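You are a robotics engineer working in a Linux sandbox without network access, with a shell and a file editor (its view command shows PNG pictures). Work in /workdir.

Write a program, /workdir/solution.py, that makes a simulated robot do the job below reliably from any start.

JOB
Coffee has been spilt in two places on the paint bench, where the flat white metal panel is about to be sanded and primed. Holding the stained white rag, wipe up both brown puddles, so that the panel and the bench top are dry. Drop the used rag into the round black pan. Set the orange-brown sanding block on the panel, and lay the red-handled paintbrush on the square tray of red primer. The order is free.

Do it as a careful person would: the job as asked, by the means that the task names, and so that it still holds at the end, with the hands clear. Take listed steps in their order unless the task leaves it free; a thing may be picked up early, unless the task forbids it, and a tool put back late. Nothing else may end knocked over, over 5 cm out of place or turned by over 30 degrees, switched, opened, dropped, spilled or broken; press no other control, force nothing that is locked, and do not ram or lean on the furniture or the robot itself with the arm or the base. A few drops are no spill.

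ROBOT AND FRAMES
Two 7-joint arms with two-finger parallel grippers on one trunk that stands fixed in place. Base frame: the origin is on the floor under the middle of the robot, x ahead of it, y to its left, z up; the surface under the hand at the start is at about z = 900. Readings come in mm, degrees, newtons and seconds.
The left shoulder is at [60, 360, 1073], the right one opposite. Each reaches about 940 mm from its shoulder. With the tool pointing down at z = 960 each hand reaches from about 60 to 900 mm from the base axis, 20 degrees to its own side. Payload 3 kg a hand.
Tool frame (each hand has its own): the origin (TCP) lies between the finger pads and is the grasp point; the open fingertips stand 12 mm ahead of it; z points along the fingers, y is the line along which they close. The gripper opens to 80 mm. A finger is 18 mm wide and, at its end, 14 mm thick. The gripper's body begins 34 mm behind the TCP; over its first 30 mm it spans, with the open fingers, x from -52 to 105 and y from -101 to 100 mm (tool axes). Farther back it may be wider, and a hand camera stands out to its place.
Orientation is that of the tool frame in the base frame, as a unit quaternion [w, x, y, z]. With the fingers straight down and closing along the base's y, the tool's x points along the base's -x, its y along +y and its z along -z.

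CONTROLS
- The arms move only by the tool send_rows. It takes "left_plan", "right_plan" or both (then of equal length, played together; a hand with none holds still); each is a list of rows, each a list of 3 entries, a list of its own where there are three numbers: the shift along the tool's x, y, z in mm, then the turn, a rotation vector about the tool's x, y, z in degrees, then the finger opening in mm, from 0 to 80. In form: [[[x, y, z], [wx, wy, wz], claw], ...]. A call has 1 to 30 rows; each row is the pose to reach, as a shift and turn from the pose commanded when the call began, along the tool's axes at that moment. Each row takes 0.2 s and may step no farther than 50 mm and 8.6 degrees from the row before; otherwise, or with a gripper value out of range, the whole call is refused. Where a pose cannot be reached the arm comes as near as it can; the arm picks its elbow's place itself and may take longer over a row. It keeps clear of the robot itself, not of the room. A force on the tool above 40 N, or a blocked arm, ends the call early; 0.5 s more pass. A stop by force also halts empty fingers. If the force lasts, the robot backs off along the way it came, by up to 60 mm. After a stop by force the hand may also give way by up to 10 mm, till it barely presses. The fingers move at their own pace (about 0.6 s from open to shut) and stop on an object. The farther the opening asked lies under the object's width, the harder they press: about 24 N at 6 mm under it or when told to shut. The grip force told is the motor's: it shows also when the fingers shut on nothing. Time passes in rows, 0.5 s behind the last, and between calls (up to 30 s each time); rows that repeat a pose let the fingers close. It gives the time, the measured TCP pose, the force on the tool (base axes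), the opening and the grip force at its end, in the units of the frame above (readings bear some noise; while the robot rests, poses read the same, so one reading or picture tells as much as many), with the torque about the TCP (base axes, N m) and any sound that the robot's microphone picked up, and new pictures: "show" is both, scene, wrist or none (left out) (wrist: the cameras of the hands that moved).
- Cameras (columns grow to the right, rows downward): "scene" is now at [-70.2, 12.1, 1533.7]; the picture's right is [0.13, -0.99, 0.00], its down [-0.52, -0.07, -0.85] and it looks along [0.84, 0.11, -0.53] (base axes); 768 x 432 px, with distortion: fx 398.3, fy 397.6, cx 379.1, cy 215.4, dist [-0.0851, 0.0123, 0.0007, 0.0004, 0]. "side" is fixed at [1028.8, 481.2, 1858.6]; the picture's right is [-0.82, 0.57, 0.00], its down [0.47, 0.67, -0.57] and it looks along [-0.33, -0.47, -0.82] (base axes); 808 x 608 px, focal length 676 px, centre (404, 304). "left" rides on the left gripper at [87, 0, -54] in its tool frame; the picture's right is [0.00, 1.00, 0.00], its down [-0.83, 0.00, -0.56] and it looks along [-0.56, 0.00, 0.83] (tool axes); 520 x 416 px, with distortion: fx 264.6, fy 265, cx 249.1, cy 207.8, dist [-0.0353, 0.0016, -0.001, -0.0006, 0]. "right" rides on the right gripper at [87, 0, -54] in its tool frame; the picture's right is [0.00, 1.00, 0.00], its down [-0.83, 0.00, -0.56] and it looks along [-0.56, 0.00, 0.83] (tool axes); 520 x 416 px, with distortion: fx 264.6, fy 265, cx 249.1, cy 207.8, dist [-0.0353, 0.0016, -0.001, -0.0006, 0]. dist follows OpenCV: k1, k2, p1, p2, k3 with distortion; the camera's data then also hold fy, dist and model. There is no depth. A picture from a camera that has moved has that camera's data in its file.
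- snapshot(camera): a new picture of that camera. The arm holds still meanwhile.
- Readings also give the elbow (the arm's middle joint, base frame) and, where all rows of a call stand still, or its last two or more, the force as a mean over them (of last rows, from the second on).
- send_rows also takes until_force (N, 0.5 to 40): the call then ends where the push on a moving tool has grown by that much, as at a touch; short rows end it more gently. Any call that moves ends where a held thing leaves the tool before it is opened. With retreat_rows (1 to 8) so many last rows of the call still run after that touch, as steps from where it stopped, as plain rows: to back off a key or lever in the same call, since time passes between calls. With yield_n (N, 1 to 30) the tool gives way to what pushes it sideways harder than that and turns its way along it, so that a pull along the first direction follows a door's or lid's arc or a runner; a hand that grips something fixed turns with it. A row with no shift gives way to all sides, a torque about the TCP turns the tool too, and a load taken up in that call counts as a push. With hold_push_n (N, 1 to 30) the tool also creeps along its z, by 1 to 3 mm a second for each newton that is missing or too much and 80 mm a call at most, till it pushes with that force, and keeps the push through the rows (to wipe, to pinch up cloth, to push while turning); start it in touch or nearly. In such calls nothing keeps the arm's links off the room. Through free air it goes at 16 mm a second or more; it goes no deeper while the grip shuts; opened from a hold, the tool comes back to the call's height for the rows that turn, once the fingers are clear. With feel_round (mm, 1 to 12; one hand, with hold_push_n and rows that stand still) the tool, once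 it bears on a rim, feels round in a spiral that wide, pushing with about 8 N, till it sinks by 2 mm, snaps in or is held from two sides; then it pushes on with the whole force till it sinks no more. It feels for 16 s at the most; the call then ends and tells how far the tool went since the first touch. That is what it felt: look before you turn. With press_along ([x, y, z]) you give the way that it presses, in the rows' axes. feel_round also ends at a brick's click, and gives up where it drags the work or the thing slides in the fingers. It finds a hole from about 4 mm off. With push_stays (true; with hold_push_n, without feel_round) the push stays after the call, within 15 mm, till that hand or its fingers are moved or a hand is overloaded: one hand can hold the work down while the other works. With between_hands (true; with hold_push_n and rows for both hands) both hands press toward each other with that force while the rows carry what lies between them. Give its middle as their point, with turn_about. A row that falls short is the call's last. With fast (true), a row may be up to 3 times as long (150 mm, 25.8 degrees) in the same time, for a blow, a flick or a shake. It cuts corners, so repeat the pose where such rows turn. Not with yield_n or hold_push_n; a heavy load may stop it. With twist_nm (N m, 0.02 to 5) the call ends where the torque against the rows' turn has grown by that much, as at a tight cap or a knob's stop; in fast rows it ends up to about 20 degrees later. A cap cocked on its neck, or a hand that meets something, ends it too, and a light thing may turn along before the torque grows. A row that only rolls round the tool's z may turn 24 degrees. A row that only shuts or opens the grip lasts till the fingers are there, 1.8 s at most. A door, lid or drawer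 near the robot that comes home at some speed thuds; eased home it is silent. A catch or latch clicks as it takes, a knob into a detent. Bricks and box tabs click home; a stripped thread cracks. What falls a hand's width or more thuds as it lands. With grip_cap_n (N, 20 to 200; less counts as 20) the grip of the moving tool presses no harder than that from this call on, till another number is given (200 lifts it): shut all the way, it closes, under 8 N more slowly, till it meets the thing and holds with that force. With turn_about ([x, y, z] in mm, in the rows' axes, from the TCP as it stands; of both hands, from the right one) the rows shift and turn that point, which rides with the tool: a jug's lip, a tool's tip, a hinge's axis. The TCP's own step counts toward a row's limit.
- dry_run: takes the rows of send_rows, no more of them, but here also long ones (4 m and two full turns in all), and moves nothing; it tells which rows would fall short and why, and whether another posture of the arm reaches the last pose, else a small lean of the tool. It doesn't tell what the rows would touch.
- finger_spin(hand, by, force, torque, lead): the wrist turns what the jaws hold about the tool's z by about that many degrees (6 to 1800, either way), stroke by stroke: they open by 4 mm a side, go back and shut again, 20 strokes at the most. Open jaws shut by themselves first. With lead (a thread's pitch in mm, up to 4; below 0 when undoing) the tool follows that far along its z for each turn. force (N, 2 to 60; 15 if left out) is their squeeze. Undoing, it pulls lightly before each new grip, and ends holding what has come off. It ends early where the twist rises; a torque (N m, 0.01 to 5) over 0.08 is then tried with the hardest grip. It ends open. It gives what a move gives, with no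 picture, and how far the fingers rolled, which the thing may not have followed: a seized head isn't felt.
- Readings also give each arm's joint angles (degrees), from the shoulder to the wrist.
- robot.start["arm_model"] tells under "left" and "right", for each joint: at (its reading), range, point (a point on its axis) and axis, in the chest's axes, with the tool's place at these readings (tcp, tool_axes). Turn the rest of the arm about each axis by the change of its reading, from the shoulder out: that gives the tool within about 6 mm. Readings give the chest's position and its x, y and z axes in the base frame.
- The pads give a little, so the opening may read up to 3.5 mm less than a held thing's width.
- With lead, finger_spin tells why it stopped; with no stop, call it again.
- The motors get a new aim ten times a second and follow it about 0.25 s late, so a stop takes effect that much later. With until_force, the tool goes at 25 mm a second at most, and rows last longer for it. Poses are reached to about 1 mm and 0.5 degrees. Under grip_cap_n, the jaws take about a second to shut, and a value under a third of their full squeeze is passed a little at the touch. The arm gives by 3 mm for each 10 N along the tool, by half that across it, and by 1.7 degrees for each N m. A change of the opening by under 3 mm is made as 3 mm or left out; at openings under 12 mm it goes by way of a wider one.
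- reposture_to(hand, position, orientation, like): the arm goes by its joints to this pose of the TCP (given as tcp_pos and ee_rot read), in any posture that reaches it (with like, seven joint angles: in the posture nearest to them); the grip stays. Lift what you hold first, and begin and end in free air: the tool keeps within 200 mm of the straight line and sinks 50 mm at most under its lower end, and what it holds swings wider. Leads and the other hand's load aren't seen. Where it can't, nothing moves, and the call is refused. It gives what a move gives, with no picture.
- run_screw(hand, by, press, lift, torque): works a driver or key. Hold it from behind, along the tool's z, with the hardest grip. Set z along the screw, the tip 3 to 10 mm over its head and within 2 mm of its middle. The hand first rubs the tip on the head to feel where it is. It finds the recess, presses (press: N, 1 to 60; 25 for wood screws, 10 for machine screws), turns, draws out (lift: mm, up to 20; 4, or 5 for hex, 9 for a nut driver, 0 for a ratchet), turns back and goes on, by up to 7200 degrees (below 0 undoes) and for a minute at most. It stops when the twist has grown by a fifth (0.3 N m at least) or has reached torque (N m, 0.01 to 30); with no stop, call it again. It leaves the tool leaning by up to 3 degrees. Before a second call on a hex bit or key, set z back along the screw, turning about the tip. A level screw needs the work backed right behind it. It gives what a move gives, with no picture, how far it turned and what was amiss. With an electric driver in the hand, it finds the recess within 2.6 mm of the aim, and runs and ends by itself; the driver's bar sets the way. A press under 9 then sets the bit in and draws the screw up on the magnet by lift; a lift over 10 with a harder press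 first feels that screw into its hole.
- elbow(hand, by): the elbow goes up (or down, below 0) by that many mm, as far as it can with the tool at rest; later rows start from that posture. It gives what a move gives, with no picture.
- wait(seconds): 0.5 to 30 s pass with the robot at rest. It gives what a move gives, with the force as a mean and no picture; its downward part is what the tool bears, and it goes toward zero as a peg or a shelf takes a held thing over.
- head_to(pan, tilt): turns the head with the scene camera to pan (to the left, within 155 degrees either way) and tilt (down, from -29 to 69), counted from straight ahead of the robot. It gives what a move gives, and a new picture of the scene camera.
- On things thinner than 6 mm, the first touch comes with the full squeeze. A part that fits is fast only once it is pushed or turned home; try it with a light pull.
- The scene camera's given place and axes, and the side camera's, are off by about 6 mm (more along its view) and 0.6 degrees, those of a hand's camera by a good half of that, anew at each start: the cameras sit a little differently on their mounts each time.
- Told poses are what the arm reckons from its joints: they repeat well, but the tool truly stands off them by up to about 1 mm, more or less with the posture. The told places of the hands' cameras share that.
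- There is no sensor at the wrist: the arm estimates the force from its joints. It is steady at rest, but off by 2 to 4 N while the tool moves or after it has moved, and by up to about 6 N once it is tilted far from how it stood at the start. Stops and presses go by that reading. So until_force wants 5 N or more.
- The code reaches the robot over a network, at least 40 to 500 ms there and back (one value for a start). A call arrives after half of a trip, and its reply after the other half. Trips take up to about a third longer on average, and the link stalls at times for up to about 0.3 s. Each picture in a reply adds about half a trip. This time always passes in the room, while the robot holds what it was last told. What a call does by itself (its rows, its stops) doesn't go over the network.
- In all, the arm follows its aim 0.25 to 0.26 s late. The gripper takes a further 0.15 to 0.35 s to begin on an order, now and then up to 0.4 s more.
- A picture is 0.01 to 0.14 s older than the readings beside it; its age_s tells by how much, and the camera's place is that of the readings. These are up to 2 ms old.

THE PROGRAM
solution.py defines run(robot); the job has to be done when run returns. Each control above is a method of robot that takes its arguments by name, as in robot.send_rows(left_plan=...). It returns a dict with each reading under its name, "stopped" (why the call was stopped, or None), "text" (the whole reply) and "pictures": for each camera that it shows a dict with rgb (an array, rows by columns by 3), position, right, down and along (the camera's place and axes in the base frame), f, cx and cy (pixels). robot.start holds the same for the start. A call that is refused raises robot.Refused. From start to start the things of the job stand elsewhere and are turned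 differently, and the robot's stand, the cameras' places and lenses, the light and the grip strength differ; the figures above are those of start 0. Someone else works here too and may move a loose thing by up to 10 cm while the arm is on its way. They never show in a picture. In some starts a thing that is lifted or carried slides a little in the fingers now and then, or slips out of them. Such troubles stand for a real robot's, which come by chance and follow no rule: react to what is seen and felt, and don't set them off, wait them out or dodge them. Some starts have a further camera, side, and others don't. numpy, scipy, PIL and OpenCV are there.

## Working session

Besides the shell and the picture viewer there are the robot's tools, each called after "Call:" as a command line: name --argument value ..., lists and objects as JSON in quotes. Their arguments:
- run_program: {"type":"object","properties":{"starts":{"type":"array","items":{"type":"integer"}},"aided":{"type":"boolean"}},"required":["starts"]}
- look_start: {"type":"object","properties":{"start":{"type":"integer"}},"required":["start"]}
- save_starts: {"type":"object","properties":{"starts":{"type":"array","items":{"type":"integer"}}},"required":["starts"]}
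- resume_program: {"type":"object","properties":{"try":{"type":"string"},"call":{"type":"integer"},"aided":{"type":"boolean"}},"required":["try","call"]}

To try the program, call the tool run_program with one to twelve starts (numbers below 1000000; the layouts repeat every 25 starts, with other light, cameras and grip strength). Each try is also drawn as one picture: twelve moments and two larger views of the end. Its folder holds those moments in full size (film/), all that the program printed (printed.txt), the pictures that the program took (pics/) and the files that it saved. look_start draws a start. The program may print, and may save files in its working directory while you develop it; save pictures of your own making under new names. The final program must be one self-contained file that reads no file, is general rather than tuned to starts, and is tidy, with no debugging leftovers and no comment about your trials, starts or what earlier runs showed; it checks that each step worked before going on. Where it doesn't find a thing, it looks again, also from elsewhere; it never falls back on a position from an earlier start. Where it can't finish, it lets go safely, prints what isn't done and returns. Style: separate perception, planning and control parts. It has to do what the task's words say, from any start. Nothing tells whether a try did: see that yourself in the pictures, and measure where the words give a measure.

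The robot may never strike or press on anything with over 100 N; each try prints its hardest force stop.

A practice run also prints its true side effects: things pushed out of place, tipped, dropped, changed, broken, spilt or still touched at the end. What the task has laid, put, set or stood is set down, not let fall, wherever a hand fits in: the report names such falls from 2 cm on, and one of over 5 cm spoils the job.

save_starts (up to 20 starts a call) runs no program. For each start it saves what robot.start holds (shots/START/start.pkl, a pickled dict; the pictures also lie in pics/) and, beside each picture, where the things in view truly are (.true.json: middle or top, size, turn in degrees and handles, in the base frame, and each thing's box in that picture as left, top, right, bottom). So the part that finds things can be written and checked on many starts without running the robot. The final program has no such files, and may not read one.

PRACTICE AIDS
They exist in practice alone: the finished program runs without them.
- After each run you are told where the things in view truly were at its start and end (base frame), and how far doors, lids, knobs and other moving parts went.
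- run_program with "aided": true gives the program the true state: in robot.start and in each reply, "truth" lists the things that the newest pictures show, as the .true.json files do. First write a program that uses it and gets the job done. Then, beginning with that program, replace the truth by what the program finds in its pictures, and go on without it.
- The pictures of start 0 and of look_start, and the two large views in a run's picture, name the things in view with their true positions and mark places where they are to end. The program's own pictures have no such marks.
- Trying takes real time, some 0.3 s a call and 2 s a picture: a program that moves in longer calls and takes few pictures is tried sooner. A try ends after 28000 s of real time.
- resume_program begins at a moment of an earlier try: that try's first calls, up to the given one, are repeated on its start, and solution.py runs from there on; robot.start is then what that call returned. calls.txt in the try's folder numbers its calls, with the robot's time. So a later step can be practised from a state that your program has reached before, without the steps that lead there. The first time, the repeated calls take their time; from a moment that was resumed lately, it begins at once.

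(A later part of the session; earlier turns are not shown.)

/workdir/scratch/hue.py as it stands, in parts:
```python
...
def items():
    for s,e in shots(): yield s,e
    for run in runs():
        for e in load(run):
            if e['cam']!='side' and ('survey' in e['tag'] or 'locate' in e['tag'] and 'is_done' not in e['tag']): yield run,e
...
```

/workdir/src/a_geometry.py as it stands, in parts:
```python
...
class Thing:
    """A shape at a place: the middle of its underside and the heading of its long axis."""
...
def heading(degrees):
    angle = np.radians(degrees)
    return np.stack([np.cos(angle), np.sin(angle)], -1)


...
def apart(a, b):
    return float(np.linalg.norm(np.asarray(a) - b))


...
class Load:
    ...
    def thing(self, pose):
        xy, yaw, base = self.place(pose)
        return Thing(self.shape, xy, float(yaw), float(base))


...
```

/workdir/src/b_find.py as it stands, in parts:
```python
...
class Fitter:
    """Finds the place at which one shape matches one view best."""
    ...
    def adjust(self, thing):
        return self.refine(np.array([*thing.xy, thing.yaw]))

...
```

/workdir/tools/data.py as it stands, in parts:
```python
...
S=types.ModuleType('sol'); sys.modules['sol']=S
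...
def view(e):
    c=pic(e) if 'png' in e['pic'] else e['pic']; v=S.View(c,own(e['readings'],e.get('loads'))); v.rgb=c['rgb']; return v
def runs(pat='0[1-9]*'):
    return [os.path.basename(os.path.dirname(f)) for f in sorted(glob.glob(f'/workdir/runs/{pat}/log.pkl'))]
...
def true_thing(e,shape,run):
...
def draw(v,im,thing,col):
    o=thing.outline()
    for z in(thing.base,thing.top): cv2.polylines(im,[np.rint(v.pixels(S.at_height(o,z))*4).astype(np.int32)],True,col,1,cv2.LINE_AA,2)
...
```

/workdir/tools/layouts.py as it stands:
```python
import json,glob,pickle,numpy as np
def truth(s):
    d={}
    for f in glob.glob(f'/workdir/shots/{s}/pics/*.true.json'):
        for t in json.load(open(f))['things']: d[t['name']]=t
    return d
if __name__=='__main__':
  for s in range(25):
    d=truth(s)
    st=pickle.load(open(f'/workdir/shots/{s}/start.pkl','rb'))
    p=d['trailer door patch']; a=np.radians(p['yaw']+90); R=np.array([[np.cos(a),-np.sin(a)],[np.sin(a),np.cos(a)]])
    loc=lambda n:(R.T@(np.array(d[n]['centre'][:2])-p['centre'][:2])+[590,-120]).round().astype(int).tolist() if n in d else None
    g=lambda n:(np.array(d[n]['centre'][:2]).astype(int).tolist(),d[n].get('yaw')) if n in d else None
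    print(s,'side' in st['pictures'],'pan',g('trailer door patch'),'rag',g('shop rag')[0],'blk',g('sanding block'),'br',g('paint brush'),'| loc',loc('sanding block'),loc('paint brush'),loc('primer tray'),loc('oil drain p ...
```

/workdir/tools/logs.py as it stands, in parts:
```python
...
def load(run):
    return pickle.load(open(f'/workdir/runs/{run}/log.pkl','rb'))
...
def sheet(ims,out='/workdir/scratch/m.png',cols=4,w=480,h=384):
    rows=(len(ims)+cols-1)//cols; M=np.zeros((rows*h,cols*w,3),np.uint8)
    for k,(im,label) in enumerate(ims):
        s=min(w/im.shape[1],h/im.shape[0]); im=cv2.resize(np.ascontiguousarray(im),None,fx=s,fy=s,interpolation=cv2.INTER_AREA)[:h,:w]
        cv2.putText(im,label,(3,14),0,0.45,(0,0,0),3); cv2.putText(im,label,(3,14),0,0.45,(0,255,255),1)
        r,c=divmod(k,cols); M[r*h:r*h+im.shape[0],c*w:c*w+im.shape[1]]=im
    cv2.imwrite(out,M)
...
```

```bash
cd /workdir; cat src/e_job.py
```

```text
# ======================================================================================
# The job
# ======================================================================================

OPEN = 80.0
PINCH_OPENING = 60.0
HOVER = 30.0
TRIES = 4


@dataclass(frozen=True)
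class Errand:
    """A thing to be set on another."""
    shape: Shape
    onto: Shape
    grips: tuple
    widths: tuple
    least_margin: float


BLOCK_ERRAND = Errand(BLOCK, PANEL, block_grips(), (54, 67), 45)
BRUSH_ERRAND = Errand(BRUSH, TRAY, brush_grips(), (18, 57), 28)


class Job:
    def __init__(self, robot):
        self.rig = Rig(robot)
        self.hands = [Hand(self.rig, Arm(side, robot.start)) for side in SIDES]
        self.world = World([place[:2] for hand in self.hands for place in (hand.arm.shoulder, hand.arm.rest_pose())])
        for hand in self.hands:
            self.world.clear_way_to(hand.pose[:2])
        self.finder = Finder(self.world, [hand.arm.shoulder[:2] for hand in self.hands])
        self.cameras = {side: HandCamera() for side in SIDES}
        self.taken_from = {}
        self.rag = RAG
        self.pinches = 0

    # ---- Getting about ----

    def planner(self, hand):
        return Planner(hand.arm, self.world)

    def go(self, hand, goal):
        route = self.planner(hand).route(hand.pose, goal, hand.asked, hand.load)
        hand.move(route, step=35.0 if hand.load is None else 25.0)

    def park(self, hand):
        if hand.load is None and apart(hand.pose[:3], hand.arm.rest_pose()[:3]) > 20:
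            self.go(hand, hand.arm.rest_pose())

    def loaded(self):
        return any(hand.load for hand in self.hands)

    def hand_for(self, places):
        """The hand that is loaded, or else the one nearest to the places; the other gets out of its way."""
        chosen = min(self.hands, key=lambda hand: (hand.load is None, max(hand.arm.span(xy) for xy in places)))
        for hand in self.hands:
            if hand is not chosen:
                self.park(hand)
        return chosen

    # ---- Looking ----

    def view(self, picture):
        own = [OwnHand(*self.rig.tool(hand.side), hand.width, hand.arm.shoulder, hand.elbow,
                       hand.load and hand.load.thing(hand.pose)) for hand in self.hands]
        return View(picture, own)

    def hand_view(self, hand):
        picture, camera = self.rig.picture(hand.side), self.cameras[hand.side]
        if hand.width > OPEN - 2:
            camera.learn(picture)
        return self.view(camera.corrected(picture))

    def look(self, hand, target, radius, earlier=()):
        """A picture of the disc round `target`, from another place than the earlier views."""
        avoid = [view.position for view in earlier]
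        self.go(hand, self.planner(hand).viewpoint(hand.pose, target, radius, hand.asked, hand.load, avoid))
        return self.hand_view(hand)

    def survey(self):
        """Views of the whole bench, with the empty hands out of the way."""
        for hand in self.hands:
            self.park(hand)
        views = [self.view(self.rig.turn_head(pan, 38)) for pan in (38, -22, 8)]
        return views + [self.hand_view(hand) for hand in self.hands]

    def sight(self, views, shape, near=None):
        thing = self.finder.find(views, shape, near)
        if thing:
            self.world.note(thing)
        return thing

    def search(self, shapes, puddles=0):
        """Survey the bench, then look at it from nearer by as long as something is missing."""
        views, closer = self.survey(), []
        missing = [shape for shape in shapes if not self.sight(views, shape)]
        places = [thing.xy for thing in self.world.things.values() if thing.shape not in FIXTURES]
        while True:
            if puddles and PANEL in self.world:
                self.world.note_puddles(self.finder.puddles(views + closer))
            if not places or not missing and len(self.world.puddles) >= puddles:
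                return missing
            place = places.pop() if closer else np.mean(places, axis=0)
            try:
                closer.append(self.look(self.hand_for([place]), at_height(place, BENCH_Z), 190, closer))
            except Trouble as trouble:
                print(trouble)
                self.recover()
                places = places[:-1]
                continue
            missing = [shape for shape in missing if not self.sight(closer[-1:], shape)]

    def known(self, shape):
        if shape not in self.world and self.search([shape]):
            raise Trouble(f"the {shape.name} is nowhere to be seen")
        return self.world[shape]

    def locate(self, hand, shape):
        """Measure a thing from near by, looking from elsewhere if it isn't seen or has moved."""
        views = []
        for _ in range(TRIES + 1):
            last = self.known(shape)
            radius = (RAG if shape is HEAP else shape).radius + 15
            views.append(self.look(hand, at_height(last.xy, last.top), radius, views))
            thing = self.sight(views[-1:], shape, last)
            if thing and apart(thing.xy, last.xy) < 45:
                return thing
            if not thing and len(views) >= 2:
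                self.world.forget(shape)
        raise Trouble(f"the {shape.name} cannot be made out")

    def still_there(self, views, thing, tolerance):
        seen = self.finder.find(views, thing.shape, thing)
        return seen is None or apart(seen.xy, thing.xy) < tolerance

    def measure_obstacles(self, hand, thing):
        """Take a close look at each tall thing that stands near enough to get in the hand's way."""
        for last in [self.world[shape] for shape in (PAN, *FIXTURES) if shape in self.world]:
            if last.margin(thing.xy) > -170:
                middle = at_height(last.xy, (last.base + last.top) / 2)
                seen = self.finder.find([self.look(hand, middle, last.shape.radius + 40)], last.shape, last)
                if seen and (seen.shape is PAN or apart(seen.xy, last.xy) < 90):
                    self.world.note(seen)

    def approach(self, hand, shape, plan, gap):
        """Bring the fingers within `gap` of the pose that `plan` gives for the thing, while it lies still."""
        thing = self.world[shape]
        pose, outcome = plan(thing)
        for _ in range(TRIES):
            self.go(hand, backed_off(pose, APPROACH))
            view = self.hand_view(hand)
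            thing = self.sight([view], shape, thing) or self.locate(hand, shape)
            pose, outcome = plan(thing)
            if travel(backed_off(pose, APPROACH), hand.pose) < 0.022:
                break
        else:
            raise Trouble(f"the {shape.name} does not stay in place")
        hand.move(backed_off(pose, 75))
        if hand.feel(backed_off(pose, gap), 8) > 4:
            raise Trouble(f"the fingers met something on their way down to the {shape.name}")
        if not self.finder.unchanged(view, self.hand_view(hand), thing):
            raise Trouble(f"the {shape.name} has been moved")
        return pose, outcome

    # ---- The rag ----

    def take_rag(self, hand):
        def plan(rag):
            return self.planner(hand).pinch(hand.pose, rag, PINCH_OPENING)

        self.measure_obstacles(hand, self.world[self.rag])
        self.locate(hand, self.rag)
        hand.asked = PINCH_OPENING
        pose, load = self.approach(hand, self.rag, plan, gap=14)
        press = hand.pressing(min(12 + 2 * self.pinches, 16) + hand.land(pose))
        self.rag, self.pinches = HEAP, self.pinches + 1
        hand.stay(3, **press)
        hand.grip(0, rows=8, **press)
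        hand.follow(backed_off(hand.pose, 4), step=2.0, settle=4)
        self.lifted(hand, load)
        hand.move(backed_off(hand.pose, 30), step=10.0)
        hand.move(self.planner(hand).hoist(hand.pose, load), step=20.0)

    def lifted(self, hand, load):
        self.taken_from[hand.side] = self.world[load.shape]
        self.world.forget(load.shape)
        hand.take(load)

    def hand_with_rag(self, places):
        if not self.loaded():
            self.take_rag(self.hand_for(places + [self.known(self.rag).xy]))
        return self.hand_for(places)

    def wipe(self, hand, puddle):
        """Lay the rag on a puddle and rub it round, pressing so lightly that the panel stays put."""
        panel = self.world[PANEL] if puddle.centre[2] > BENCH_Z else None
        loops = wiping_loops(puddle.centre[:2], np.clip(puddle.radius, 30, 55), panel)
        points = at_height(np.vstack([puddle.centre[:2], loops[2][::2]]), puddle.centre[2] + 6)
        points = np.vstack([points, points[0] + [0, 0, hand.load.height]])
        low = self.planner(hand).reach(hand.pose, points, 0, hand.load, (PANEL,), tip=True)[0]
        self.go(hand, raised(low, hand.load.height))
        idle = hand.lift_force
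        hand.move(raised(low, 45), step=10.0)
        hand.feel(raised(low, 5), 7)
        hand.stay(5)
        gap = max(5.0, hand.pose[2] - low[2])
        for loop in loops:
            poses = np.tile(raised(low, gap), (len(loop) + 1, 1))
            poses[:, :2] = np.vstack([loop, loop[:1]])
            hand.move(poses, step=12.0)
            push = hand.lift_force - idle
            gap = gap + 1.5 if push > 4 else gap if push > 2.5 else max(-0.5, gap - max(2.5, gap / 2))
        hand.move(raised(low, hand.load.height + 10), step=18.0)

    def wet_spots(self, hand, puddle):
        """What is left of a puddle, as seen from near by."""
        views = []
        for _ in range(TRIES):
            views.append(self.look(hand, puddle.centre, 80, views))
            if puddle.centre[2] > BENCH_Z and not self.still_there(views[-1:], self.world[PANEL], 35):
                shift = -self.world[PANEL].xy + self.locate(hand, PANEL).xy
                puddle = replace(puddle, centre=puddle.centre + at_height(shift, 0.0))
                views.append(self.look(hand, puddle.centre, 80, views))
            spots = self.finder.remains(views[-1], puddle)
            if spots is not None:
                return spots
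        raise Trouble("a puddle's place cannot be seen")

    def wipe_up(self):
        self.known(PANEL)
        hand = self.hand_with_rag([puddle.centre[:2] for puddle in self.world.puddles] + [self.known(PAN).xy])
        while self.world.puddles:
            puddle, *others = self.world.puddles
            spots = self.wet_spots(hand, puddle) or [puddle]
            puddle = replace(spots[0], radius=puddle.radius)
            self.world.note_puddles([puddle] + others)
            for _ in range(TRIES):
                self.wipe(hand, spots[0])
                spots = self.wet_spots(hand, puddle)
                if not spots:
                    break
            else:
                self.world.note_puddles(others + [puddle])
                raise Trouble("a stain does not come off")
            self.world.note_puddles(others)
        self.world.note_puddles(self.finder.puddles(self.survey()))
        if self.world.puddles:
            raise Trouble("a puddle is left")

    def drop_rag(self, hand):
        for _ in range(TRIES):
            pan = self.locate(hand, PAN)
            heights = pan.top + np.array([5, hand.load.height + 50])
            low, high = self.planner(hand).reach(hand.pose, at_height([pan.xy] * 2, heights), 70, hand.load, (PAN,))
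            self.go(hand, high)
            if self.still_there([self.hand_view(hand)], pan, 18):
                break
        hand.move(low, step=12.0)
        hand.grip(70, rows=6)
        hand.load = None
        self.world.note(Thing(HEAP, pan.xy))
        hand.move(high, step=20.0)
        hand.asked = OPEN

    def rag_is_binned(self):
        pan = self.known(PAN)
        hand, views = self.hand_for([pan.xy]), []
        for _ in range(2):
            views.append(self.look(hand, at_height(pan.xy, pan.base + 20), PAN.radius + 50, views))
            pan = self.sight(views[-1:], PAN, pan) or pan
            if self.finder.holds_rag(views[-1], pan):
                return True
        return False

    def bin_rag(self):
        if self.loaded() or not self.rag_is_binned():
            self.drop_rag(self.hand_with_rag([self.known(PAN).xy]))
            if not self.rag_is_binned():
                raise Trouble("the rag is not in the pan")

    # ---- The block and the brush ----

    def draw_nearer(self, hand, errand):
        """Slide a thing that is out of reach, or hemmed in, with the fingertips on its top."""
        def plan(thing):
            return self.planner(hand).slide(hand.pose, thing, self.world[errand.onto], errand.grips, OPEN)

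        plan(self.world[errand.shape])
        hand.asked = 0.0
        pose, shift = self.approach(hand, errand.shape, plan, gap=14)
        press = hand.pressing(6 + hand.land(pose))
        if abs(hand.pose[2] - pose[2]) > 5:
            raise Trouble(f"the fingertips missed the {errand.shape.name}")
        hand.stay(3, **press)
        hand.follow(shifted(hand.pose, [*shift, 0]), step=8.0, **press)
        thing = self.world[errand.shape]
        self.world.note(replace(thing, xy=thing.xy + hand.pose[:2] - pose[:2]))
        hand.move(raised(hand.pose, 25), step=12.0)
        hand.asked = OPEN

    def pick_up(self, hand, errand):
        def plan(thing):
            return self.planner(hand).grasp(hand.pose, thing, self.world[errand.onto], errand.grips, OPEN)[:2]

        hand.asked = OPEN
        self.locate(hand, errand.onto)
        self.measure_obstacles(hand, self.world[errand.shape])
        for _ in range(TRIES - 1):
            thing = self.locate(hand, errand.shape)
            if self.planner(hand).within_easy_reach(hand.pose, thing, self.world[errand.onto], errand.grips, OPEN):
                break
            self.draw_nearer(hand, errand)
        else:
            self.locate(hand, errand.shape)
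        _, load = self.approach(hand, errand.shape, plan, gap=0)
        hand.grip(0, rows=5)
        if not errand.widths[0] <= hand.width <= errand.widths[1]:
            raise Trouble(f"the grip on the {errand.shape.name} is amiss")
        self.lifted(hand, load)
        hand.move(backed_off(hand.pose, HOVER / math.cos(math.radians(load.tilt))), step=10.0)

    def set_down(self, hand, goal):
        """Lower the load till it rests, open, and draw the hand back."""
        if hand.feel(raised(goal, -6), 6) < 1 and hand.feel(raised(goal, -22), 6) < 1 and not hand.load.hangs:
            raise Trouble(f"the {hand.load.shape.name} finds nothing to rest on")
        load, pose = hand.load, hand.pose
        hand.grip(OPEN, rows=4)
        hand.load = None
        self.note_fallen(load, pose)
        hand.move(backed_off(hand.pose, APPROACH), step=20.0)

    def is_done(self, hand, errand):
        support = self.locate(hand, errand.onto)
        return support.margin(self.locate(hand, errand.shape).xy) >= errand.least_margin

    def put(self, errand):
        places = [self.known(errand.onto).xy]
        if not self.loaded():
            places.append(self.known(errand.shape).xy)
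        hand = self.hand_for(places)
        if hand.load is None:
            self.pick_up(hand, errand)
        for _ in range(TRIES):
            support = self.world[errand.onto]
            goal = self.planner(hand).placing(hand.pose, hand.load, support, OPEN)
            self.go(hand, raised(goal, HOVER))
            if self.still_there([self.hand_view(hand), self.view(self.rig.picture("scene"))], support, 35):
                break
            self.locate(hand, errand.onto)
        self.set_down(hand, goal)
        if not self.is_done(hand, errand):
            raise Trouble(f"the {errand.shape.name} is not on the {errand.onto.name}")

    # ---- Setbacks ----

    def note_fallen(self, load, pose):
        xy, yaw, _ = load.place(pose)
        self.world.note(Thing(HEAP if load.hangs else load.shape, xy, float(yaw), self.world.floor(xy)))

    def recover(self):
        """After a setback: note what has slipped, and get the empty hands clear of the bench."""
        for hand in self.hands:
            if hand.load is not None and not hand.holding:
                self.note_fallen(hand.load, hand.pose)
                hand.load = None
            if hand.load is None and hand.width > 5:
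                hand.grip(OPEN, rows=4)
            clear = BENCH_Z + (hand.load.height + HOVER if hand.load else APPROACH)
            if hand.pose[2] < clear:
                hand.follow(backed_off(hand.pose, clear - hand.pose[2]), step=12.0)
            if hand.load is None:
                hand.asked = OPEN

    def let_go(self):
        """Put back what a hand still holds, or else set it down where the hand is."""
        for hand in self.hands:
            if hand.load is None:
                continue
            origin = self.taken_from[hand.side]
            try:
                goal = self.planner(hand).returning(hand.pose, hand.load, origin, OPEN)
                self.go(hand, raised(goal, max(HOVER, hand.load.height * hand.load.hangs)))
            except Trouble as trouble:
                print(trouble)
                goal = hand.pose
                goal[2] = BENCH_Z + (25 if hand.load.hangs else hand.load.height)
            self.set_down(hand, goal)

    def attempt(self, step, *arguments, tries=TRIES):
        """Do a step, trying anew after each setback; tells whether it worked."""
        for _ in range(tries):
            try:
                step(*arguments)
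                return True
            except Trouble as trouble:
                print("Setback:", trouble)
                try:
                    self.recover()
                except Trouble as further:
                    print("Setback:", further)
        return False

    # ---- The whole job ----

    def begin(self):
        for hand in self.hands:
            self.cameras[hand.side].learn(self.rig.robot.start["pictures"][hand.side])
            hand.move(hand.arm.rest_pose())
        self.search([PANEL, TRAY, PAN, RAG, BLOCK, BRUSH, *FIXTURES], puddles=2)

    def work(self):
        """Do the steps; returns what is left undone."""
        self.attempt(self.begin)
        undone = []
        found = len(self.world.puddles)
        if not (self.attempt(self.wipe_up, tries=6) and found >= 2):
            undone.append("the puddles are not both wiped up")
        if not self.attempt(self.bin_rag):
            undone.append("the rag is not in the pan")
        errands = [BLOCK_ERRAND, BRUSH_ERRAND]
        for tries in (1, TRIES, TRIES):
            for errand in list(errands):
                self.attempt(self.let_go)
                if self.attempt(self.put, errand, tries=tries):
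                    errands = [other for other in errands if other is not errand]
        undone += [f"the {errand.shape.name} is not on the {errand.onto.name}" for errand in errands]
        self.attempt(self.let_go)
        for hand in self.hands:
            self.attempt(self.park, hand)
        return undone


def run(robot):
    undone = Job(robot).work()
    print("Not done: " + "; ".join(undone) if undone else "The job is done.")
```

```bash
cd /workdir; cat tools/data.py; cat tools/logs.py; ls runs; ls runs/015_start55
```

```text
"""Dataset of logged pictures with truth, and the perception under test."""
import sys,types,glob,os,pickle,numpy as np,cv2
sys.path.insert(0,'/workdir/tools')
from logs import load,pic,sheet
from layouts import truth
from scipy.spatial.transform import Rotation as Rot
S=types.ModuleType('sol'); sys.modules['sol']=S
files=[f for f in 'a_geometry b_view b_find c_planning'.split() if os.path.exists(f'/workdir/src/{f}.py')]
src=''.join(open('/workdir/src/'+f+'.py').read() for f in files); open('/tmp/sol_%d.py'%os.getpid(),'w').write(src)
exec(compile(src,'/tmp/sol_%d.py'%os.getpid(),'exec'),S.__dict__)
NAMES = {'rag': 'shop rag', 'pan': 'oil drain pan', 'panel': 'trailer door patch', 'tray': 'primer tray','sanding block': 'sanding block', 'paintbrush': 'paint brush'}
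def own(r,loads=None):
    out=[]
    for side,sg in(('left',1),('right',-1)):
        w,x,y,z=r[side+'_ee_rot']; R=Rot.from_quat([x,y,z,w]).as_matrix(); p=np.array(r[side+'_tcp_pos'],float)
        l=(loads or {}).get(side); th=None
        if l: th=S.Load(**dict(l,shape=S.Shape(**l['shape']))).thing(S.pose_from_axes(p,R))
        out.append(S.OwnHand(p,R,r[side+'_gripper_width'],np.array([60,sg*360,1073.]),np.array(r[side+'_elbow'],float),th))
    return out
def view(e):
    c=pic(e) if 'png' in e['pic'] else e['pic']; v=S.View(c,own(e['readings'],e.get('loads'))); v.rgb=c['rgb']; return v
def runs(pat='0[1-9]*'):
    return [os.path.basename(os.path.dirname(f)) for f in sorted(glob.glob(f'/workdir/runs/{pat}/log.pkl'))]
def shots():
    for s in range(25):
        st=pickle.load(open(f'/workdir/shots/{s}/start.pkl','rb'))
        for cam in('scene','left','right'): yield s,dict(cam=cam,tag='start',pic=st['pictures'][cam],readings=st,truths=truth(s))
def frame(run):
    n=int(run.split('start')[1].split('_')[0])%25 if isinstance(run,str) else run
    p=truth(n)['trailer door patch']
    return (lambda x,y:np.array(p['centre'][:2])+S.turned([x-590,y+120],p['yaw']+90)),p['yaw']
def true_thing(e,shape,run):
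    loc,yaw=frame(run)
    if shape is S.MIXER: return S.Thing(shape,loc(908,480),yaw)
    if shape is S.CAN: return S.Thing(shape,loc(590,600))
    t=e['truths'].get(NAMES[shape.name])
    if t is None: return None
    if shape is S.RAG:
        c=np.array(t['own_corners'],float); return S.Thing(shape,np.array(t['centre'][:2]),float(S.bearing(c[1]-c[0])))
    return S.Thing(shape,np.array(t['centre'][:2]),t['yaw'],t['foot_top_z'][0])
def draw(v,im,thing,col):
    o=thing.outline()
    for z in(thing.base,thing.top): cv2.polylines(im,[np.rint(v.pixels(S.at_height(o,z))*4).astype(np.int32)],True,col,1,cv2.LINE_AA,2)
def rebuild(e,n):
    """World and arms as at a log entry."""
    st=pickle.load(open(f'/workdir/shots/{n%25}/start.pkl','rb')); arms={s:S.Arm(s,st) for s in S.SIDES}
    W=S.World([p[:2] for a in arms.values() for p in(a.shoulder,a.rest_pose())])
    for t in e['world'].values():
        sh=[s for s in vars(S).values() if isinstance(s,S.Shape) and s.name==t['shape']['name'] and s.round==t['shape']['round']][0]
        W.note(S.Thing(**dict(t,shape=sh)))
    return W,arms
def true_world(n):
    st=pickle.load(open(f'/workdir/shots/{n%25}/start.pkl','rb')); arms={s:S.Arm(s,st) for s in S.SIDES}
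    W=S.World([p[:2] for a in arms.values() for p in(a.shoulder,a.rest_pose())])
    for sh in (S.PANEL,S.TRAY,S.PAN,S.RAG,S.BLOCK,S.BRUSH,S.MIXER,S.CAN): W.note(true_thing(dict(truths=truth(n)),sh,n))
    return W,arms
import pickle,sys,cv2,numpy as np
def load(run):
    return pickle.load(open(f'/workdir/runs/{run}/log.pkl','rb'))
def pic(e):
    c=dict(e['pic']); c['rgb']=cv2.imdecode(np.frombuffer(c.pop('png'),np.uint8),1)[...,::-1].copy(); return c
def sheet(ims,out='/workdir/scratch/m.png',cols=4,w=480,h=384):
    rows=(len(ims)+cols-1)//cols; M=np.zeros((rows*h,cols*w,3),np.uint8)
    for k,(im,label) in enumerate(ims):
        s=min(w/im.shape[1],h/im.shape[0]); im=cv2.resize(np.ascontiguousarray(im),None,fx=s,fy=s,interpolation=cv2.INTER_AREA)[:h,:w]
        cv2.putText(im,label,(3,14),0,0.45,(0,0,0),3); cv2.putText(im,label,(3,14),0,0.45,(0,255,255),1)
        r,c=divmod(k,cols); M[r*h:r*h+im.shape[0],c*w:c*w+im.shape[1]]=im
    cv2.imwrite(out,M)
if __name__=='__main__':
    log=load(sys.argv[1])
    if len(sys.argv)==2:
        for i,e in enumerate(log): print(i,e['cam'],e['tag'],e['readings'].get('clock'))
    else:
        idx=[int(a) for a in sys.argv[2:]]
        sheet([(pic(log[i])['rgb'][...,::-1],f"{i} {log[i]['tag']}") for i in idx])
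003_start4
004_start4
005_start2
006_start4
007_start0
007_start2
007_start20
008_start20
009_start20
010_start25
010_start27
010_start32
010_start45
011_start26
011_start28
011_start30
011_start31
011_start33
011_start35
011_start36
011_start39
011_start41
011_start42
012_start50
012_start57
012_start73
013_start51
013_start53
013_start82
014_start51
014_start54
014_start62
015_start51
015_start52
015_start55
015_start56
015_start60
015_start64
calls.txt
film
film.png
log.pkl
pics
printed.txt
solution.py
```

```bash
cd /workdir; export OMP_NUM_THREADS=1; cat > scratch/ev7.py <<'EOF'
import sys; sys.path.insert(0,'tools')
from data import *
np.set_printoptions(suppress=True,precision=1)
ims=[]
for run in runs('01[3-5]*'):
    log=load(run)
    for i,e in enumerate(log):
        if 'pick_up/approach' in e['tag'] and e['cam']!='scene':
            z=e['readings'][e['cam']+'_tcp_pos'][2]
            if z>945: continue
            name=e['tag'].split(':')[-1]
            shape=S.BLOCK if 'block' in name else S.BRUSH
            if name not in e['world']: continue
            th=S.Thing(**dict(e['world'][name],shape=shape)); tr=true_thing(e,shape,run)
            v=view(e)
            F=S.Fitter(v,shape,th.base)
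            f=F.adjust(th)
            rng=np.random.default_rng(i)
            fake=[]
            for k in range(6):
                t2=S.replace(th,xy=th.xy+rng.uniform(45,100)*S.heading(rng.uniform(0,360)))
                g=F.adjust(t2); fake.append((round(g.score,2),int(S.apart(g.thing.xy,t2.xy))))
            print(run,i,name,'true off',round(S.apart(th.xy,tr.xy)),'score',round(f.score,2),'shift',round(S.apart(f.thing.xy,th.xy)),fake)
            im=v.rgb[...,::-1].copy(); draw(v,im,th,(0,255,0)); draw(v,im,f.thing,(255,0,0)); ims.append((im,f'{run} {i}'))
sheet(ims[::max(1,len(ims)//12)][:12])
EOF
python scratch/ev7.py
```

```text
015_start51 40 sanding block true off 3 score 0.39 shift 3 [(0.26, 26), (0.02, 26), (0.04, 10), (0.4, 61), (0.23, 33), (0.39, 48)]
015_start51 48 sanding block true off 3 score 0.39 shift 3 [(0.26, 15), (0.22, 19), (-0.0, 26), (0.25, 21), (0.05, 19), (0.11, 13)]
015_start51 53 sanding block true off 3 score 0.37 shift 7 [(0.31, 23), (0.04, 14), (0.26, 16), (0.24, 34), (0.0, 22), (0.37, 42)]
015_start51 58 sanding block true off 3 score 0.37 shift 4 [(0.37, 47), (0.06, 8), (0.03, 7), (0.05, 9), (0.03, 5), (0.05, 29)]
015_start51 63 sanding block true off 3 score 0.38 shift 3 [(0.01, 19), (0.37, 52), (0.08, 15), (0.4, 58), (0.35, 71), (0.26, 48)]
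015_start51 68 paintbrush true off 7 score 0.73 shift 2 [(0.11, 25), (0.15, 19), (0.26, 26), (0.11, 9), (0.24, 8), (0.44, 10)]
015_start51 72 paintbrush true off 5 score 0.58 shift 3 [(0.01, 2), (0.61, 51), (0.0, 32), (0.02, 13), (0.04, 25), (0.08, 38)]
015_start51 79 paintbrush true off 5 score 0.59 shift 3 [(0.08, 16), (0.15, 65), (0.6, 48), (0.64, 76), (0.59, 53), (0.23, 31)]
015_start51 88 sanding block true off 3 score 0.38 shift 10 [(0.3, 29), (0.28, 37), (0.02, 17), (0.36, 47), (0.38, 55), (0.33, 32)]
015_start51 93 sanding block true off 3 score 0.39 shift 2 [(0.28, 46), (0.37, 63), (0.01, 23), (0.06, 7), (0.01, 37), (0.04, 8)]
015_start51 98 sanding block true off 2 score 0.36 shift 8 [(-0.0, 15), (0.44, 45), (0.37, 34), (0.35, 63), (0.39, 41), (0.37, 49)]
015_start51 103 sanding block true off 3 score 0.33 shift 9 [(0.37, 56), (0.37, 61), (0.02, 4), (0.21, 16), (0.44, 62), (0.29, 42)]
015_start52 37 sanding block true off 5 score 0.43 shift 9 [(0.3, 55), (0.32, 21), (0.45, 45), (0.01, 23), (0.41, 46), (0.15, 62)]
015_start52 44 sanding block true off 6 score 0.42 shift 10 [(0.34, 18), (0.12, 6), (0.36, 29), (0.5, 44), (0.04, 9), (0.25, 46)]
015_start52 48 sanding block true off 6 score 0.51 shift 16 [(0.19, 26), (0.35, 40), (0.35, 48), (0.24, 48), (0.27, 28), (0.42, 42)]
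015_start52 52 sanding block true off 5 score 0.49 shift 14 [(0.09, 33), (0.06, 11), (0.03, 16), (0.05, 23), (0.37, 54), (0.0, 12)]
015_start52 56 sanding block true off 2 score 0.42 shift 6 [(0.03, 15), (0.09, 27), (0.29, 22), (0.25, 21), (0.27, 8), (0.5, 31)]
015_start52 61 paintbrush true off 2 score 0.71 shift 3 [(0.21, 4), (0.22, 3), (0.01, 8), (0.0, 0), (0.74, 58), (0.16, 6)]
015_start52 65 paintbrush true off 2 score 0.69 shift 4 [(0.16, 14), (0.51, 29), (0.2, 25), (0.05, 20), (0.05, 20), (0.06, 16)]
015_start52 73 sanding block true off 5 score 0.5 shift 18 [(0.26, 21), (0.12, 13), (0.34, 40), (0.25, 52), (0.09, 38), (0.41, 40)]
015_start52 77 sanding block true off 5 score 0.5 shift 15 [(0.0, 8), (0.39, 15), (0.45, 46), (0.02, 13), (0.3, 28), (0.04, 17)]
015_start52 81 sanding block true off 5 score 0.41 shift 11 [(0.33, 39), (0.05, 30), (0.22, 36), (0.07, 16), (0.06, 8), (0.12, 24)]
015_start52 85 sanding block true off 5 score 0.47 shift 14 [(0.44, 25), (0.27, 55), (0.15, 8), (0.3, 26), (0.48, 39), (0.48, 36)]
015_start55 36 sanding block true off 4 score 0.89 shift 3 [(0.88, 56), (0.01, 11), (0.34, 46), (0.89, 72), (0.67, 36), (0.38, 41)]
015_start55 40 paintbrush true off 5 score 0.57 shift 11 [(0.0, 0), (0.56, 65), (0.09, 7), (0.09, 22), (-0.0, 28), (0.46, 21)]
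015_start55 44 sanding block true off 3 score 0.82 shift 2 [(0.81, 53), (0.63, 53), (0.82, 52), (0.82, 55), (0.82, 82), (0.0, 37)]
015_start55 48 sanding block true off 3 score 0.83 shift 2 [(0.83, 67), (0.84, 73), (0.83, 79), (0.24, 32), (0.46, 23), (0.81, 49)]
015_start55 52 sanding block true off 3 score 0.81 shift 3 [(0.5, 69), (0.58, 63), (0.84, 73), (0.81, 64), (0.84, 55), (0.0, 31)]
015_start55 56 sanding block true off 3 score 0.84 shift 2 [(0.49, 69), (0.03, 10), (0.48, 33), (0.83, 80), (0.83, 78), (0.33, 14)]
015_start55 72 sanding block true off 4 score 0.89 shift 2 [(0.02, 21), (0.65, 39), (0.16, 17), (0.56, 49), (0.89, 58), (0.01, 1)]
015_start55 76 sanding block true off 3 score 0.9 shift 2 [(0.04, 29), (0.9, 81), (0.69, 39), (0.69, 71), (0.89, 60), (0.9, 53)]
015_start55 80 sanding block true off 3 score 0.89 shift 3 [(0.66, 69), (0.89, 47), (0.57, 32), (0.9, 77), (0.6, 36), (0.21, 15)]
015_start55 84 sanding block true off 3 score 0.89 shift 2 [(0.02, 27), (0.02, 38), (0.89, 57), (0.59, 49), (0.89, 59), (0.89, 60)]
015_start56 40 sanding block true off 6 score 0.43 shift 8 [(0.04, 28), (0.02, 11), (0.26, 51), (0.29, 8), (0.39, 69), (0.32, 42)]
015_start56 44 paintbrush true off 2 score 0.64 shift 7 [(0.03, 9), (0.09, 3), (-0.0, 24), (0.07, 44), (0.39, 38), (0.04, 12)]
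015_start56 48 sanding block true off 1 score 0.48 shift 8 [(0.08, 18), (0.03, 20), (0.52, 73), (0.01, 33), (0.34, 19), (0.5, 43)]
015_start56 56 paintbrush true off 2 score 0.5 shift 12 [(0.22, 17), (-0.0, 5), (0.1, 9), (0.0, 17), (0.09, 20), (0.57, 31)]
015_start60 39 paintbrush true off 8 score 0.7 shift 3 [(0.18, 13), (0.46, 28), (0.31, 26), (0.26, 11), (0.0, 8), (0.01, 12)]
015_start60 48 sanding block true off 2 score 0.49 shift 4 [(0.42, 47), (0.46, 61), (0.42, 73), (0.44, 41), (0.01, 7), (0.46, 51)]
015_start60 54 sanding block true off 2 score 0.46 shift 4 [(0.38, 32), (0.46, 37), (0.52, 31), (0.0, 31), (0.05, 18), (0.53, 63)]
015_start60 63 paintbrush true off 8 score 0.62 shift 4 [(0.01, 3), (0.21, 7), (0.26, 7), (0.55, 51), (0.0, 11), (0.19, 10)]
015_start60 67 paintbrush true off 2 score 0.47 shift 3 [(0.2, 34), (0.5, 17), (0.08, 19), (0.15, 5), (0.2, 11), (0.19, 45)]
015_start64 38 paintbrush true off 6 score 0.67 shift 1 [(0.44, 45), (0.16, 32), (0.21, 44), (0.25, 29), (0.24, 7), (0.13, 3)]
015_start64 52 sanding block true off 1 score 0.53 shift 2 [(0.49, 68), (0.58, 69), (0.04, 5), (0.52, 67), (0.49, 59), (0.0, 36)]
015_start64 56 sanding block true off 1 score 0.5 shift 3 [(0.02, 17), (0.03, 10), (0.44, 34), (0.42, 33), (0.41, 25), (0.51, 41)]
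015_start64 60 sanding block true off 1 score 0.53 shift 2 [(0.53, 63), (0.53, 50), (0.0, 5), (0.01, 2), (0.4, 20), (0.01, 19)]
015_start64 64 sanding block true off 2 score 0.5 shift 10 [(0.01, 2), (0.35, 13), (0.01, 2), (-0.01, 1), (0.51, 51), (0.5, 50)]
015_start64 68 paintbrush true off 2 score 0.59 shift 6 [(0.0, 10), (0.0, 0), (0.59, 104), (0.0, 0), (0.43, 29), (0.59, 59)]
015_start64 76 sanding block true off 2 score 0.54 shift 4 [(0.02, 10), (0.18, 55), (0.4, 16), (0.56, 74), (0.45, 19), (0.53, 57)]
015_start64 80 sanding block true off 1 score 0.53 shift 2 [(0.02, 14), (0.51, 37), (0.45, 36), (0.07, 18), (0.36, 38), (0.44, 32)]
015_start64 84 sanding block true off 1 score 0.55 shift 4 [(0.53, 85), (0.0, 8), (0.21, 17), (0.36, 12), (0.17, 30), (0.45, 26)]
015_start64 88 sanding block true off 0 score 0.58 shift 2 [(0.58, 54), (0.03, 8), (0.52, 36), (0.52, 44), (0.51, 37), (0.27, 28)]
```

View /workdir/scratch/m.png

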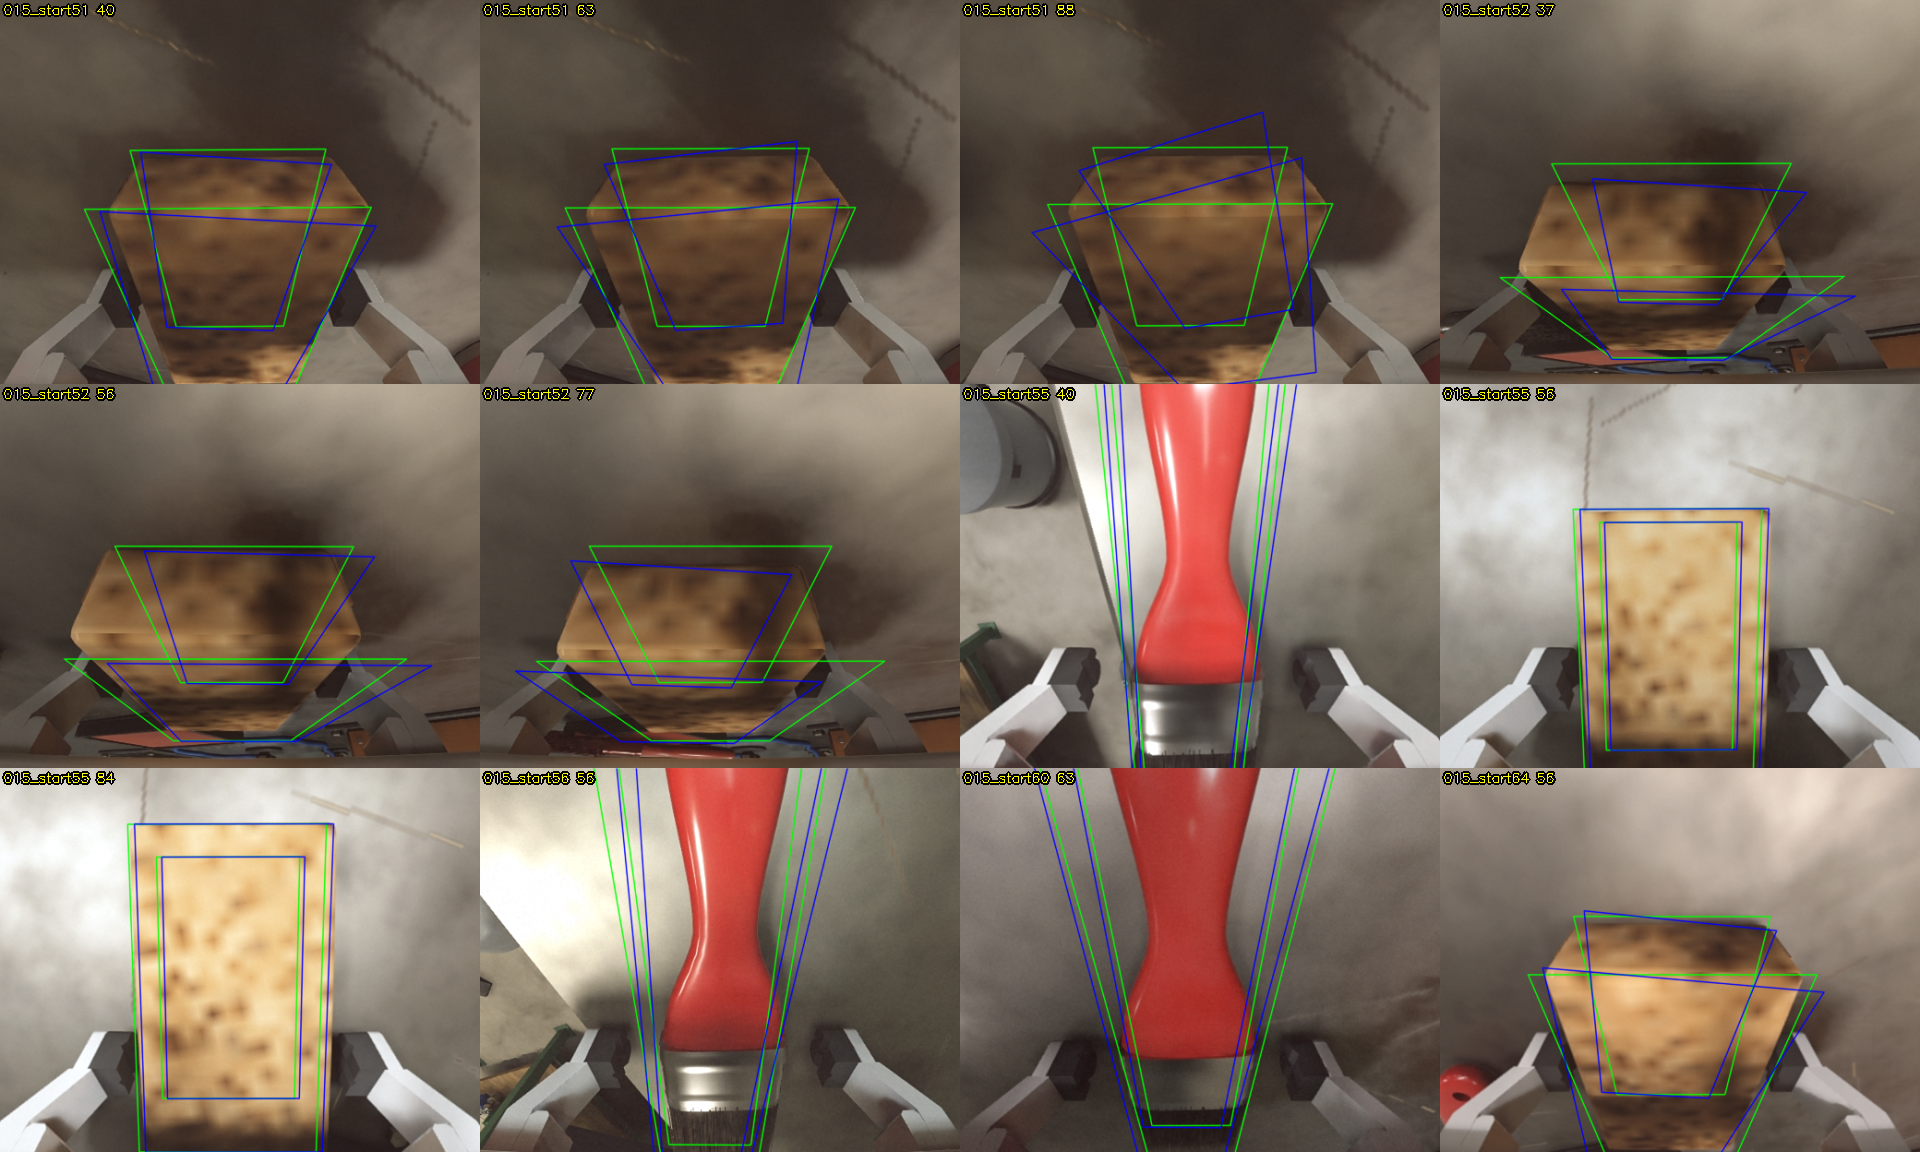

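```bash
cd /workdir; head -c 1500 runs/015_start55/calls.txt; echo; grep -n "left the tool" runs/01*/printed.txt | head -30; cat runs/015_start55/printed.txt | head -12
```

```text
1 2.5 s send_rows
2 5.6 s send_rows
3 7.1 s head_to
4 9.1 s head_to
5 10.6 s head_to
6 10.9 s snapshot
7 11.1 s snapshot
8 22.3 s send_rows
9 22.4 s snapshot
10 29.4 s send_rows
11 32.7 s send_rows
12 32.8 s snapshot
13 38.6 s send_rows
14 38.7 s snapshot
15 40.3 s send_rows
16 43.6 s send_rows
17 43.7 s snapshot
18 44.8 s send_rows
19 46.4 s send_rows
20 47.6 s send_rows
21 51.8 s send_rows
22 53.9 s send_rows
23 54.9 s send_rows
24 56.4 s send_rows
25 58.6 s send_rows
26 62.8 s send_rows
27 62.9 s snapshot
28 66.2 s send_rows
29 66.3 s snapshot
30 70.9 s send_rows
31 71.0 s snapshot
32 72.7 s send_rows
33 75.9 s send_rows
34 76.0 s snapshot
35 77.1 s send_rows
36 78.6 s send_rows
37 79.8 s send_rows
38 86.8 s send_rows
39 88.9 s send_rows
40 90.5 s send_rows
41 91.7 s send_rows
42 93.7 s send_rows
43 95.2 s send_rows
44 96.9 s send_rows
45 98.3 s send_rows
46 100.1 s send_rows
47 103.8 s send_rows
48 103.9 s snapshot
49 106.9 s send_rows
50 107.0 s snapshot
51 111.6 s send_rows
52 111.7 s snapshot
53 113.3 s send_rows
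54 116.6 s send_rows
55 116.7 s snapshot
56 117.8 s send_rows
57 119.4 s send_rows
58 120.7 s send_rows
59 127.7 s send_rows
60 129.5 s send_rows
61 131.3 s send_rows
62 132.6 s send_rows
63 135.2 s send_rows
64 141.8 s send_rows
65 141.9 s snapshot
66 144.9 s send_rows
67 148.5 s send_rows
68 151.1 s send_rows
69 152.7 s send_rows
70 156.5 s send_rows
71 162.7 s send_rows
72 169.1 s send_rows
73 175.2 s send_rows
74 181.4 s send_rows
75 185.2 s send_rows
76 1
runs/011_start28/printed.txt:2:  [stop] 259.9 stopped in row 23 (left hand): the held thing left the tool; the commanded pose is now the measured one
runs/011_start28/printed.txt:3:Setback: the left hand did not get there: stopped in row 23 (left hand): the held thing left the tool; the commanded pose is now the measured one
runs/011_start31/printed.txt:3:  [stop] 294.0 stopped in row 21 (left hand): the held thing left the tool; the commanded pose is now the measured one
runs/011_start31/printed.txt:4:Setback: the left hand did not get there: stopped in row 21 (left hand): the held thing left the tool; the commanded pose is now the measured one
runs/011_start31/printed.txt:7:  [stop] 322.9 stopped in row 6 (left hand): the held thing left the tool; the commanded pose is now the measured one
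runs/011_start31/printed.txt:8:Setback: the left hand did not get there: stopped in row 6 (left hand): the held thing left the tool; the commanded pose is now the measured one
runs/011_start42/printed.txt:1:  [stop] 40.5 stopped in row 3 (right hand): the held thing left the tool; the commanded pose is now the measured one
runs/011_start42/printed.txt:2:Setback: the right hand did not get there: stopped in row 3 (right hand): the held thing left the tool; the commanded pose is now the measured one
runs/012_start73/printed.txt:2:  [stop] 293.2 stopped in row 9 (left hand): the held thing left the tool; the commanded pose is now the measured one
runs/012_start73/printed.txt:5:  [stop] 374.6 stopped in row 7 (left hand): the held thing left the tool; the commanded pose is now the measured one
runs/015_start55/printed.txt:2:  [stop] 54.9 stopped in row 3 (right hand): the held thing left the tool; the commanded pose is now the measured one
runs/015_start56/printed.txt:2:  [stop] 61.7 stopped in row 4 (right hand): the held thing left the tool; the commanded pose is now the measured one
budget {'rag': np.int64(21), 'sanding block': np.int64(9), 'paintbrush': np.int64(14)}
  [stop] 54.9 stopped in row 3 (right hand): the held thing left the tool; the commanded pose is now the measured one
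Setback: the rag is not in the fingers
  [DROP] rag 96.9 [ 770.6 -258.4 1056.6  179.5    0.3    0.2]
Setback: the rag is not in the fingers
  [ncc] sanding block 1444 0.18
Setback: the sanding block has been moved
  [DROP] paintbrush 329.6 [ 796.1  287.8  996.9 -156.6   13.5    5.8]
Setback: the paintbrush is not in the fingers
  [moved] None put/pick_up/locate:panel paint brush [716. 397. 908.] [808. 279. 918.]
  [ncc] sanding block 1192 0.19
Setback: the sanding block has been moved
```

```bash
cd /workdir; export OMP_NUM_THREADS=1; cat > scratch/w.py <<'EOF'
import sys; sys.path.insert(0,'tools')
from data import *
for run in runs('01[0-5]*'):
    log=load(run); ws=[]
    for e in log:
        for side,l in e['loads'].items():
            if l and l['hangs']: ws.append(round(e['readings'][side+'_gripper_width'],1))
    print(run,ws, log[0]['readings'].get('left_finger_force'), max(e['readings']['right_finger_force'] for e in log))
EOF
python scratch/w.py
```

```text
010_start25 [2.3, 2.3, 2.3, 2.3, 2.3, 2.3] 0.1 22.6
010_start27 [2.2, 2.2, 2.2, 2.2, 2.2, 2.2] 0.1 23.4
010_start32 [2.2, 2.2, 2.2, 2.2, 2.2, 2.2] 0.1 0.2
010_start45 [2.5, 2.5, 2.5, 2.5, 2.5, 2.5] 0.1 5.9
011_start26 [2.6, 2.6, 2.4, 2.4, 2.4, 2.4] 0.0 24.1
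011_start28 [2.3, 2.3, 2.3, 2.3, 2.3, 2.3] 0.0 36.1
011_start30 [2.6, 2.6, 2.6, 2.6, 2.6, 2.6] 0.1 3.4
011_start31 [2.2, 2.2, 2.2, 2.2, 2.2, 2.2] 0.0 29.3
011_start33 [2.1, 2.1, 2.1, 2.1, 2.1, 2.1] 0.0 28.4
011_start35 [2.4, 2.4, 2.4, 2.4, 2.4, 2.4] 0.1 34.3
011_start36 [2.2, 2.2, 2.2, 2.2, 2.2, 2.2] 0.0 34.2
011_start39 [2.2, 2.2, 2.2, 2.2, 2.2, 2.2] 0.2 22.0
011_start41 [2.6, 2.6, 2.6, 2.6, 2.6, 2.6] 0.1 5.1
011_start42 [1.0, 1.0, 1.0, 1.0, 1.0, 1.0, 2.3, 2.3] 0.0 8.5
012_start50 [2.2, 2.2, 2.2, 2.2, 2.2, 2.2, 2.2, 2.2, 2.2, 2.2, 2.2] 0.0 21.6
012_start57 [1.8, 1.8, 1.8, 1.8, 1.8, 1.8, 1.8, 1.8, 1.8, 1.8, 1.8] 0.0 0.2
012_start73 [2.3, 2.3, 2.3, 2.3, 2.3, 2.3, 2.3, 2.3, 2.3, 2.3, 2.3] 0.0 25.3
013_start51 [] 0.0 0.1
013_start53 [] 0.1 0.2
013_start82 [] 0.1 0.2
014_start51 [] 0.0 0.3
014_start54 [] 0.1 0.2
014_start62 [] 0.1 0.2
015_start51 [4.0, 4.0, 4.0, 4.0, 4.0, 4.0, 3.9, 3.9, 3.9, 3.9, 3.9, 3.9, 3.9, 3.9, 3.9, 3.9, 3.9, 3.9] 0.0 43.4
015_start52 [1.6, 3.6, 3.6, 3.6, 3.6, 3.6, 3.6, 3.6, 3.6, 3.6, 3.6, 3.6] 0.2 41.4
015_start55 [3.1, 3.1, 3.1, 3.1, 3.1, 3.1, 3.1, 3.1, 3.1, 3.1, 3.1] 0.1 43.6
015_start56 [2.2, 3.0, 3.0, 3.0, 3.0, 3.0, 3.0, 3.0, 3.0, 3.0, 3.0, 3.0] 0.1 23.9
015_start60 [2.2, 2.2, 4.2, 4.2, 4.2, 4.2, 4.2, 4.2, 4.2, 3.9, 3.9] 0.0 33.6
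015_start64 [1.8, 2.9, 2.9, 2.9, 2.9, 2.9, 2.9, 2.9, 2.9, 2.9, 2.9, 2.9] 0.0 36.5
```

```bash
cd /workdir; export OMP_NUM_THREADS=1; cat > scratch/w.py <<'EOF'
import sys; sys.path.insert(0,'tools')
from data import *
for run in runs('01[0-5]*'):
    log=load(run); ws=[]
    for e in log:
        for side,l in e['loads'].items():
            w=e['readings'][side+'_gripper_width']
            if not l and w<10: ws.append(round(w,1))
    if ws: print(run,ws)
EOF
python scratch/w.py; python tools/logs.py 015_start55 | sed -n 55,70p; python tools/logs.py 015_start55 58 59 60 61
```

```text
010_start27 [0.0]
010_start32 [0.0]
010_start45 [0.0]
011_start28 [0.0]
011_start31 [0.0]
011_start33 [0.0]
011_start35 [0.0]
011_start36 [0.0]
011_start39 [0.0]
011_start42 [0.0]
012_start57 [0.0, 0.0, 0.0]
012_start73 [0.0]
015_start51 [0.0, 0.0]
015_start52 [0.0, 0.0]
015_start55 [0.0, 0.0, 0.0, 0.0, 0.0, 0.0, 0.0, 0.0]
015_start56 [0.0, 0.0]
015_start60 [0.0, 0.0, 0.0, 0.0]
015_start64 [0.0, 0.0, 0.0, 0.0, 0.0, 0.0]
54 left put/pick_up/locate:sanding block 407.6
55 left put/pick_up/approach:sanding block 411.4
56 left put/pick_up/approach:sanding block 416.9
57 left put/pick_up/locate:tray 424.9
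58 left put/pick_up/locate:paintbrush 427.4
59 left put/pick_up/draw_nearer/approach:paintbrush 430.9
60 left put/pick_up/locate:tray 435.2
61 left put/pick_up/locate:paintbrush 437.4
62 left put/pick_up/draw_nearer/approach:paintbrush 441.1
63 left put/pick_up/locate:tray 445.4
64 left put/pick_up/locate:paintbrush 447.6
65 left put/pick_up/draw_nearer/approach:paintbrush 451.4
66 left put/pick_up/locate:tray 455.6
67 left put/pick_up/locate:paintbrush 457.9
68 left put/pick_up/draw_nearer/approach:paintbrush 461.5
69 left put/pick_up/locate:panel 466.4
```

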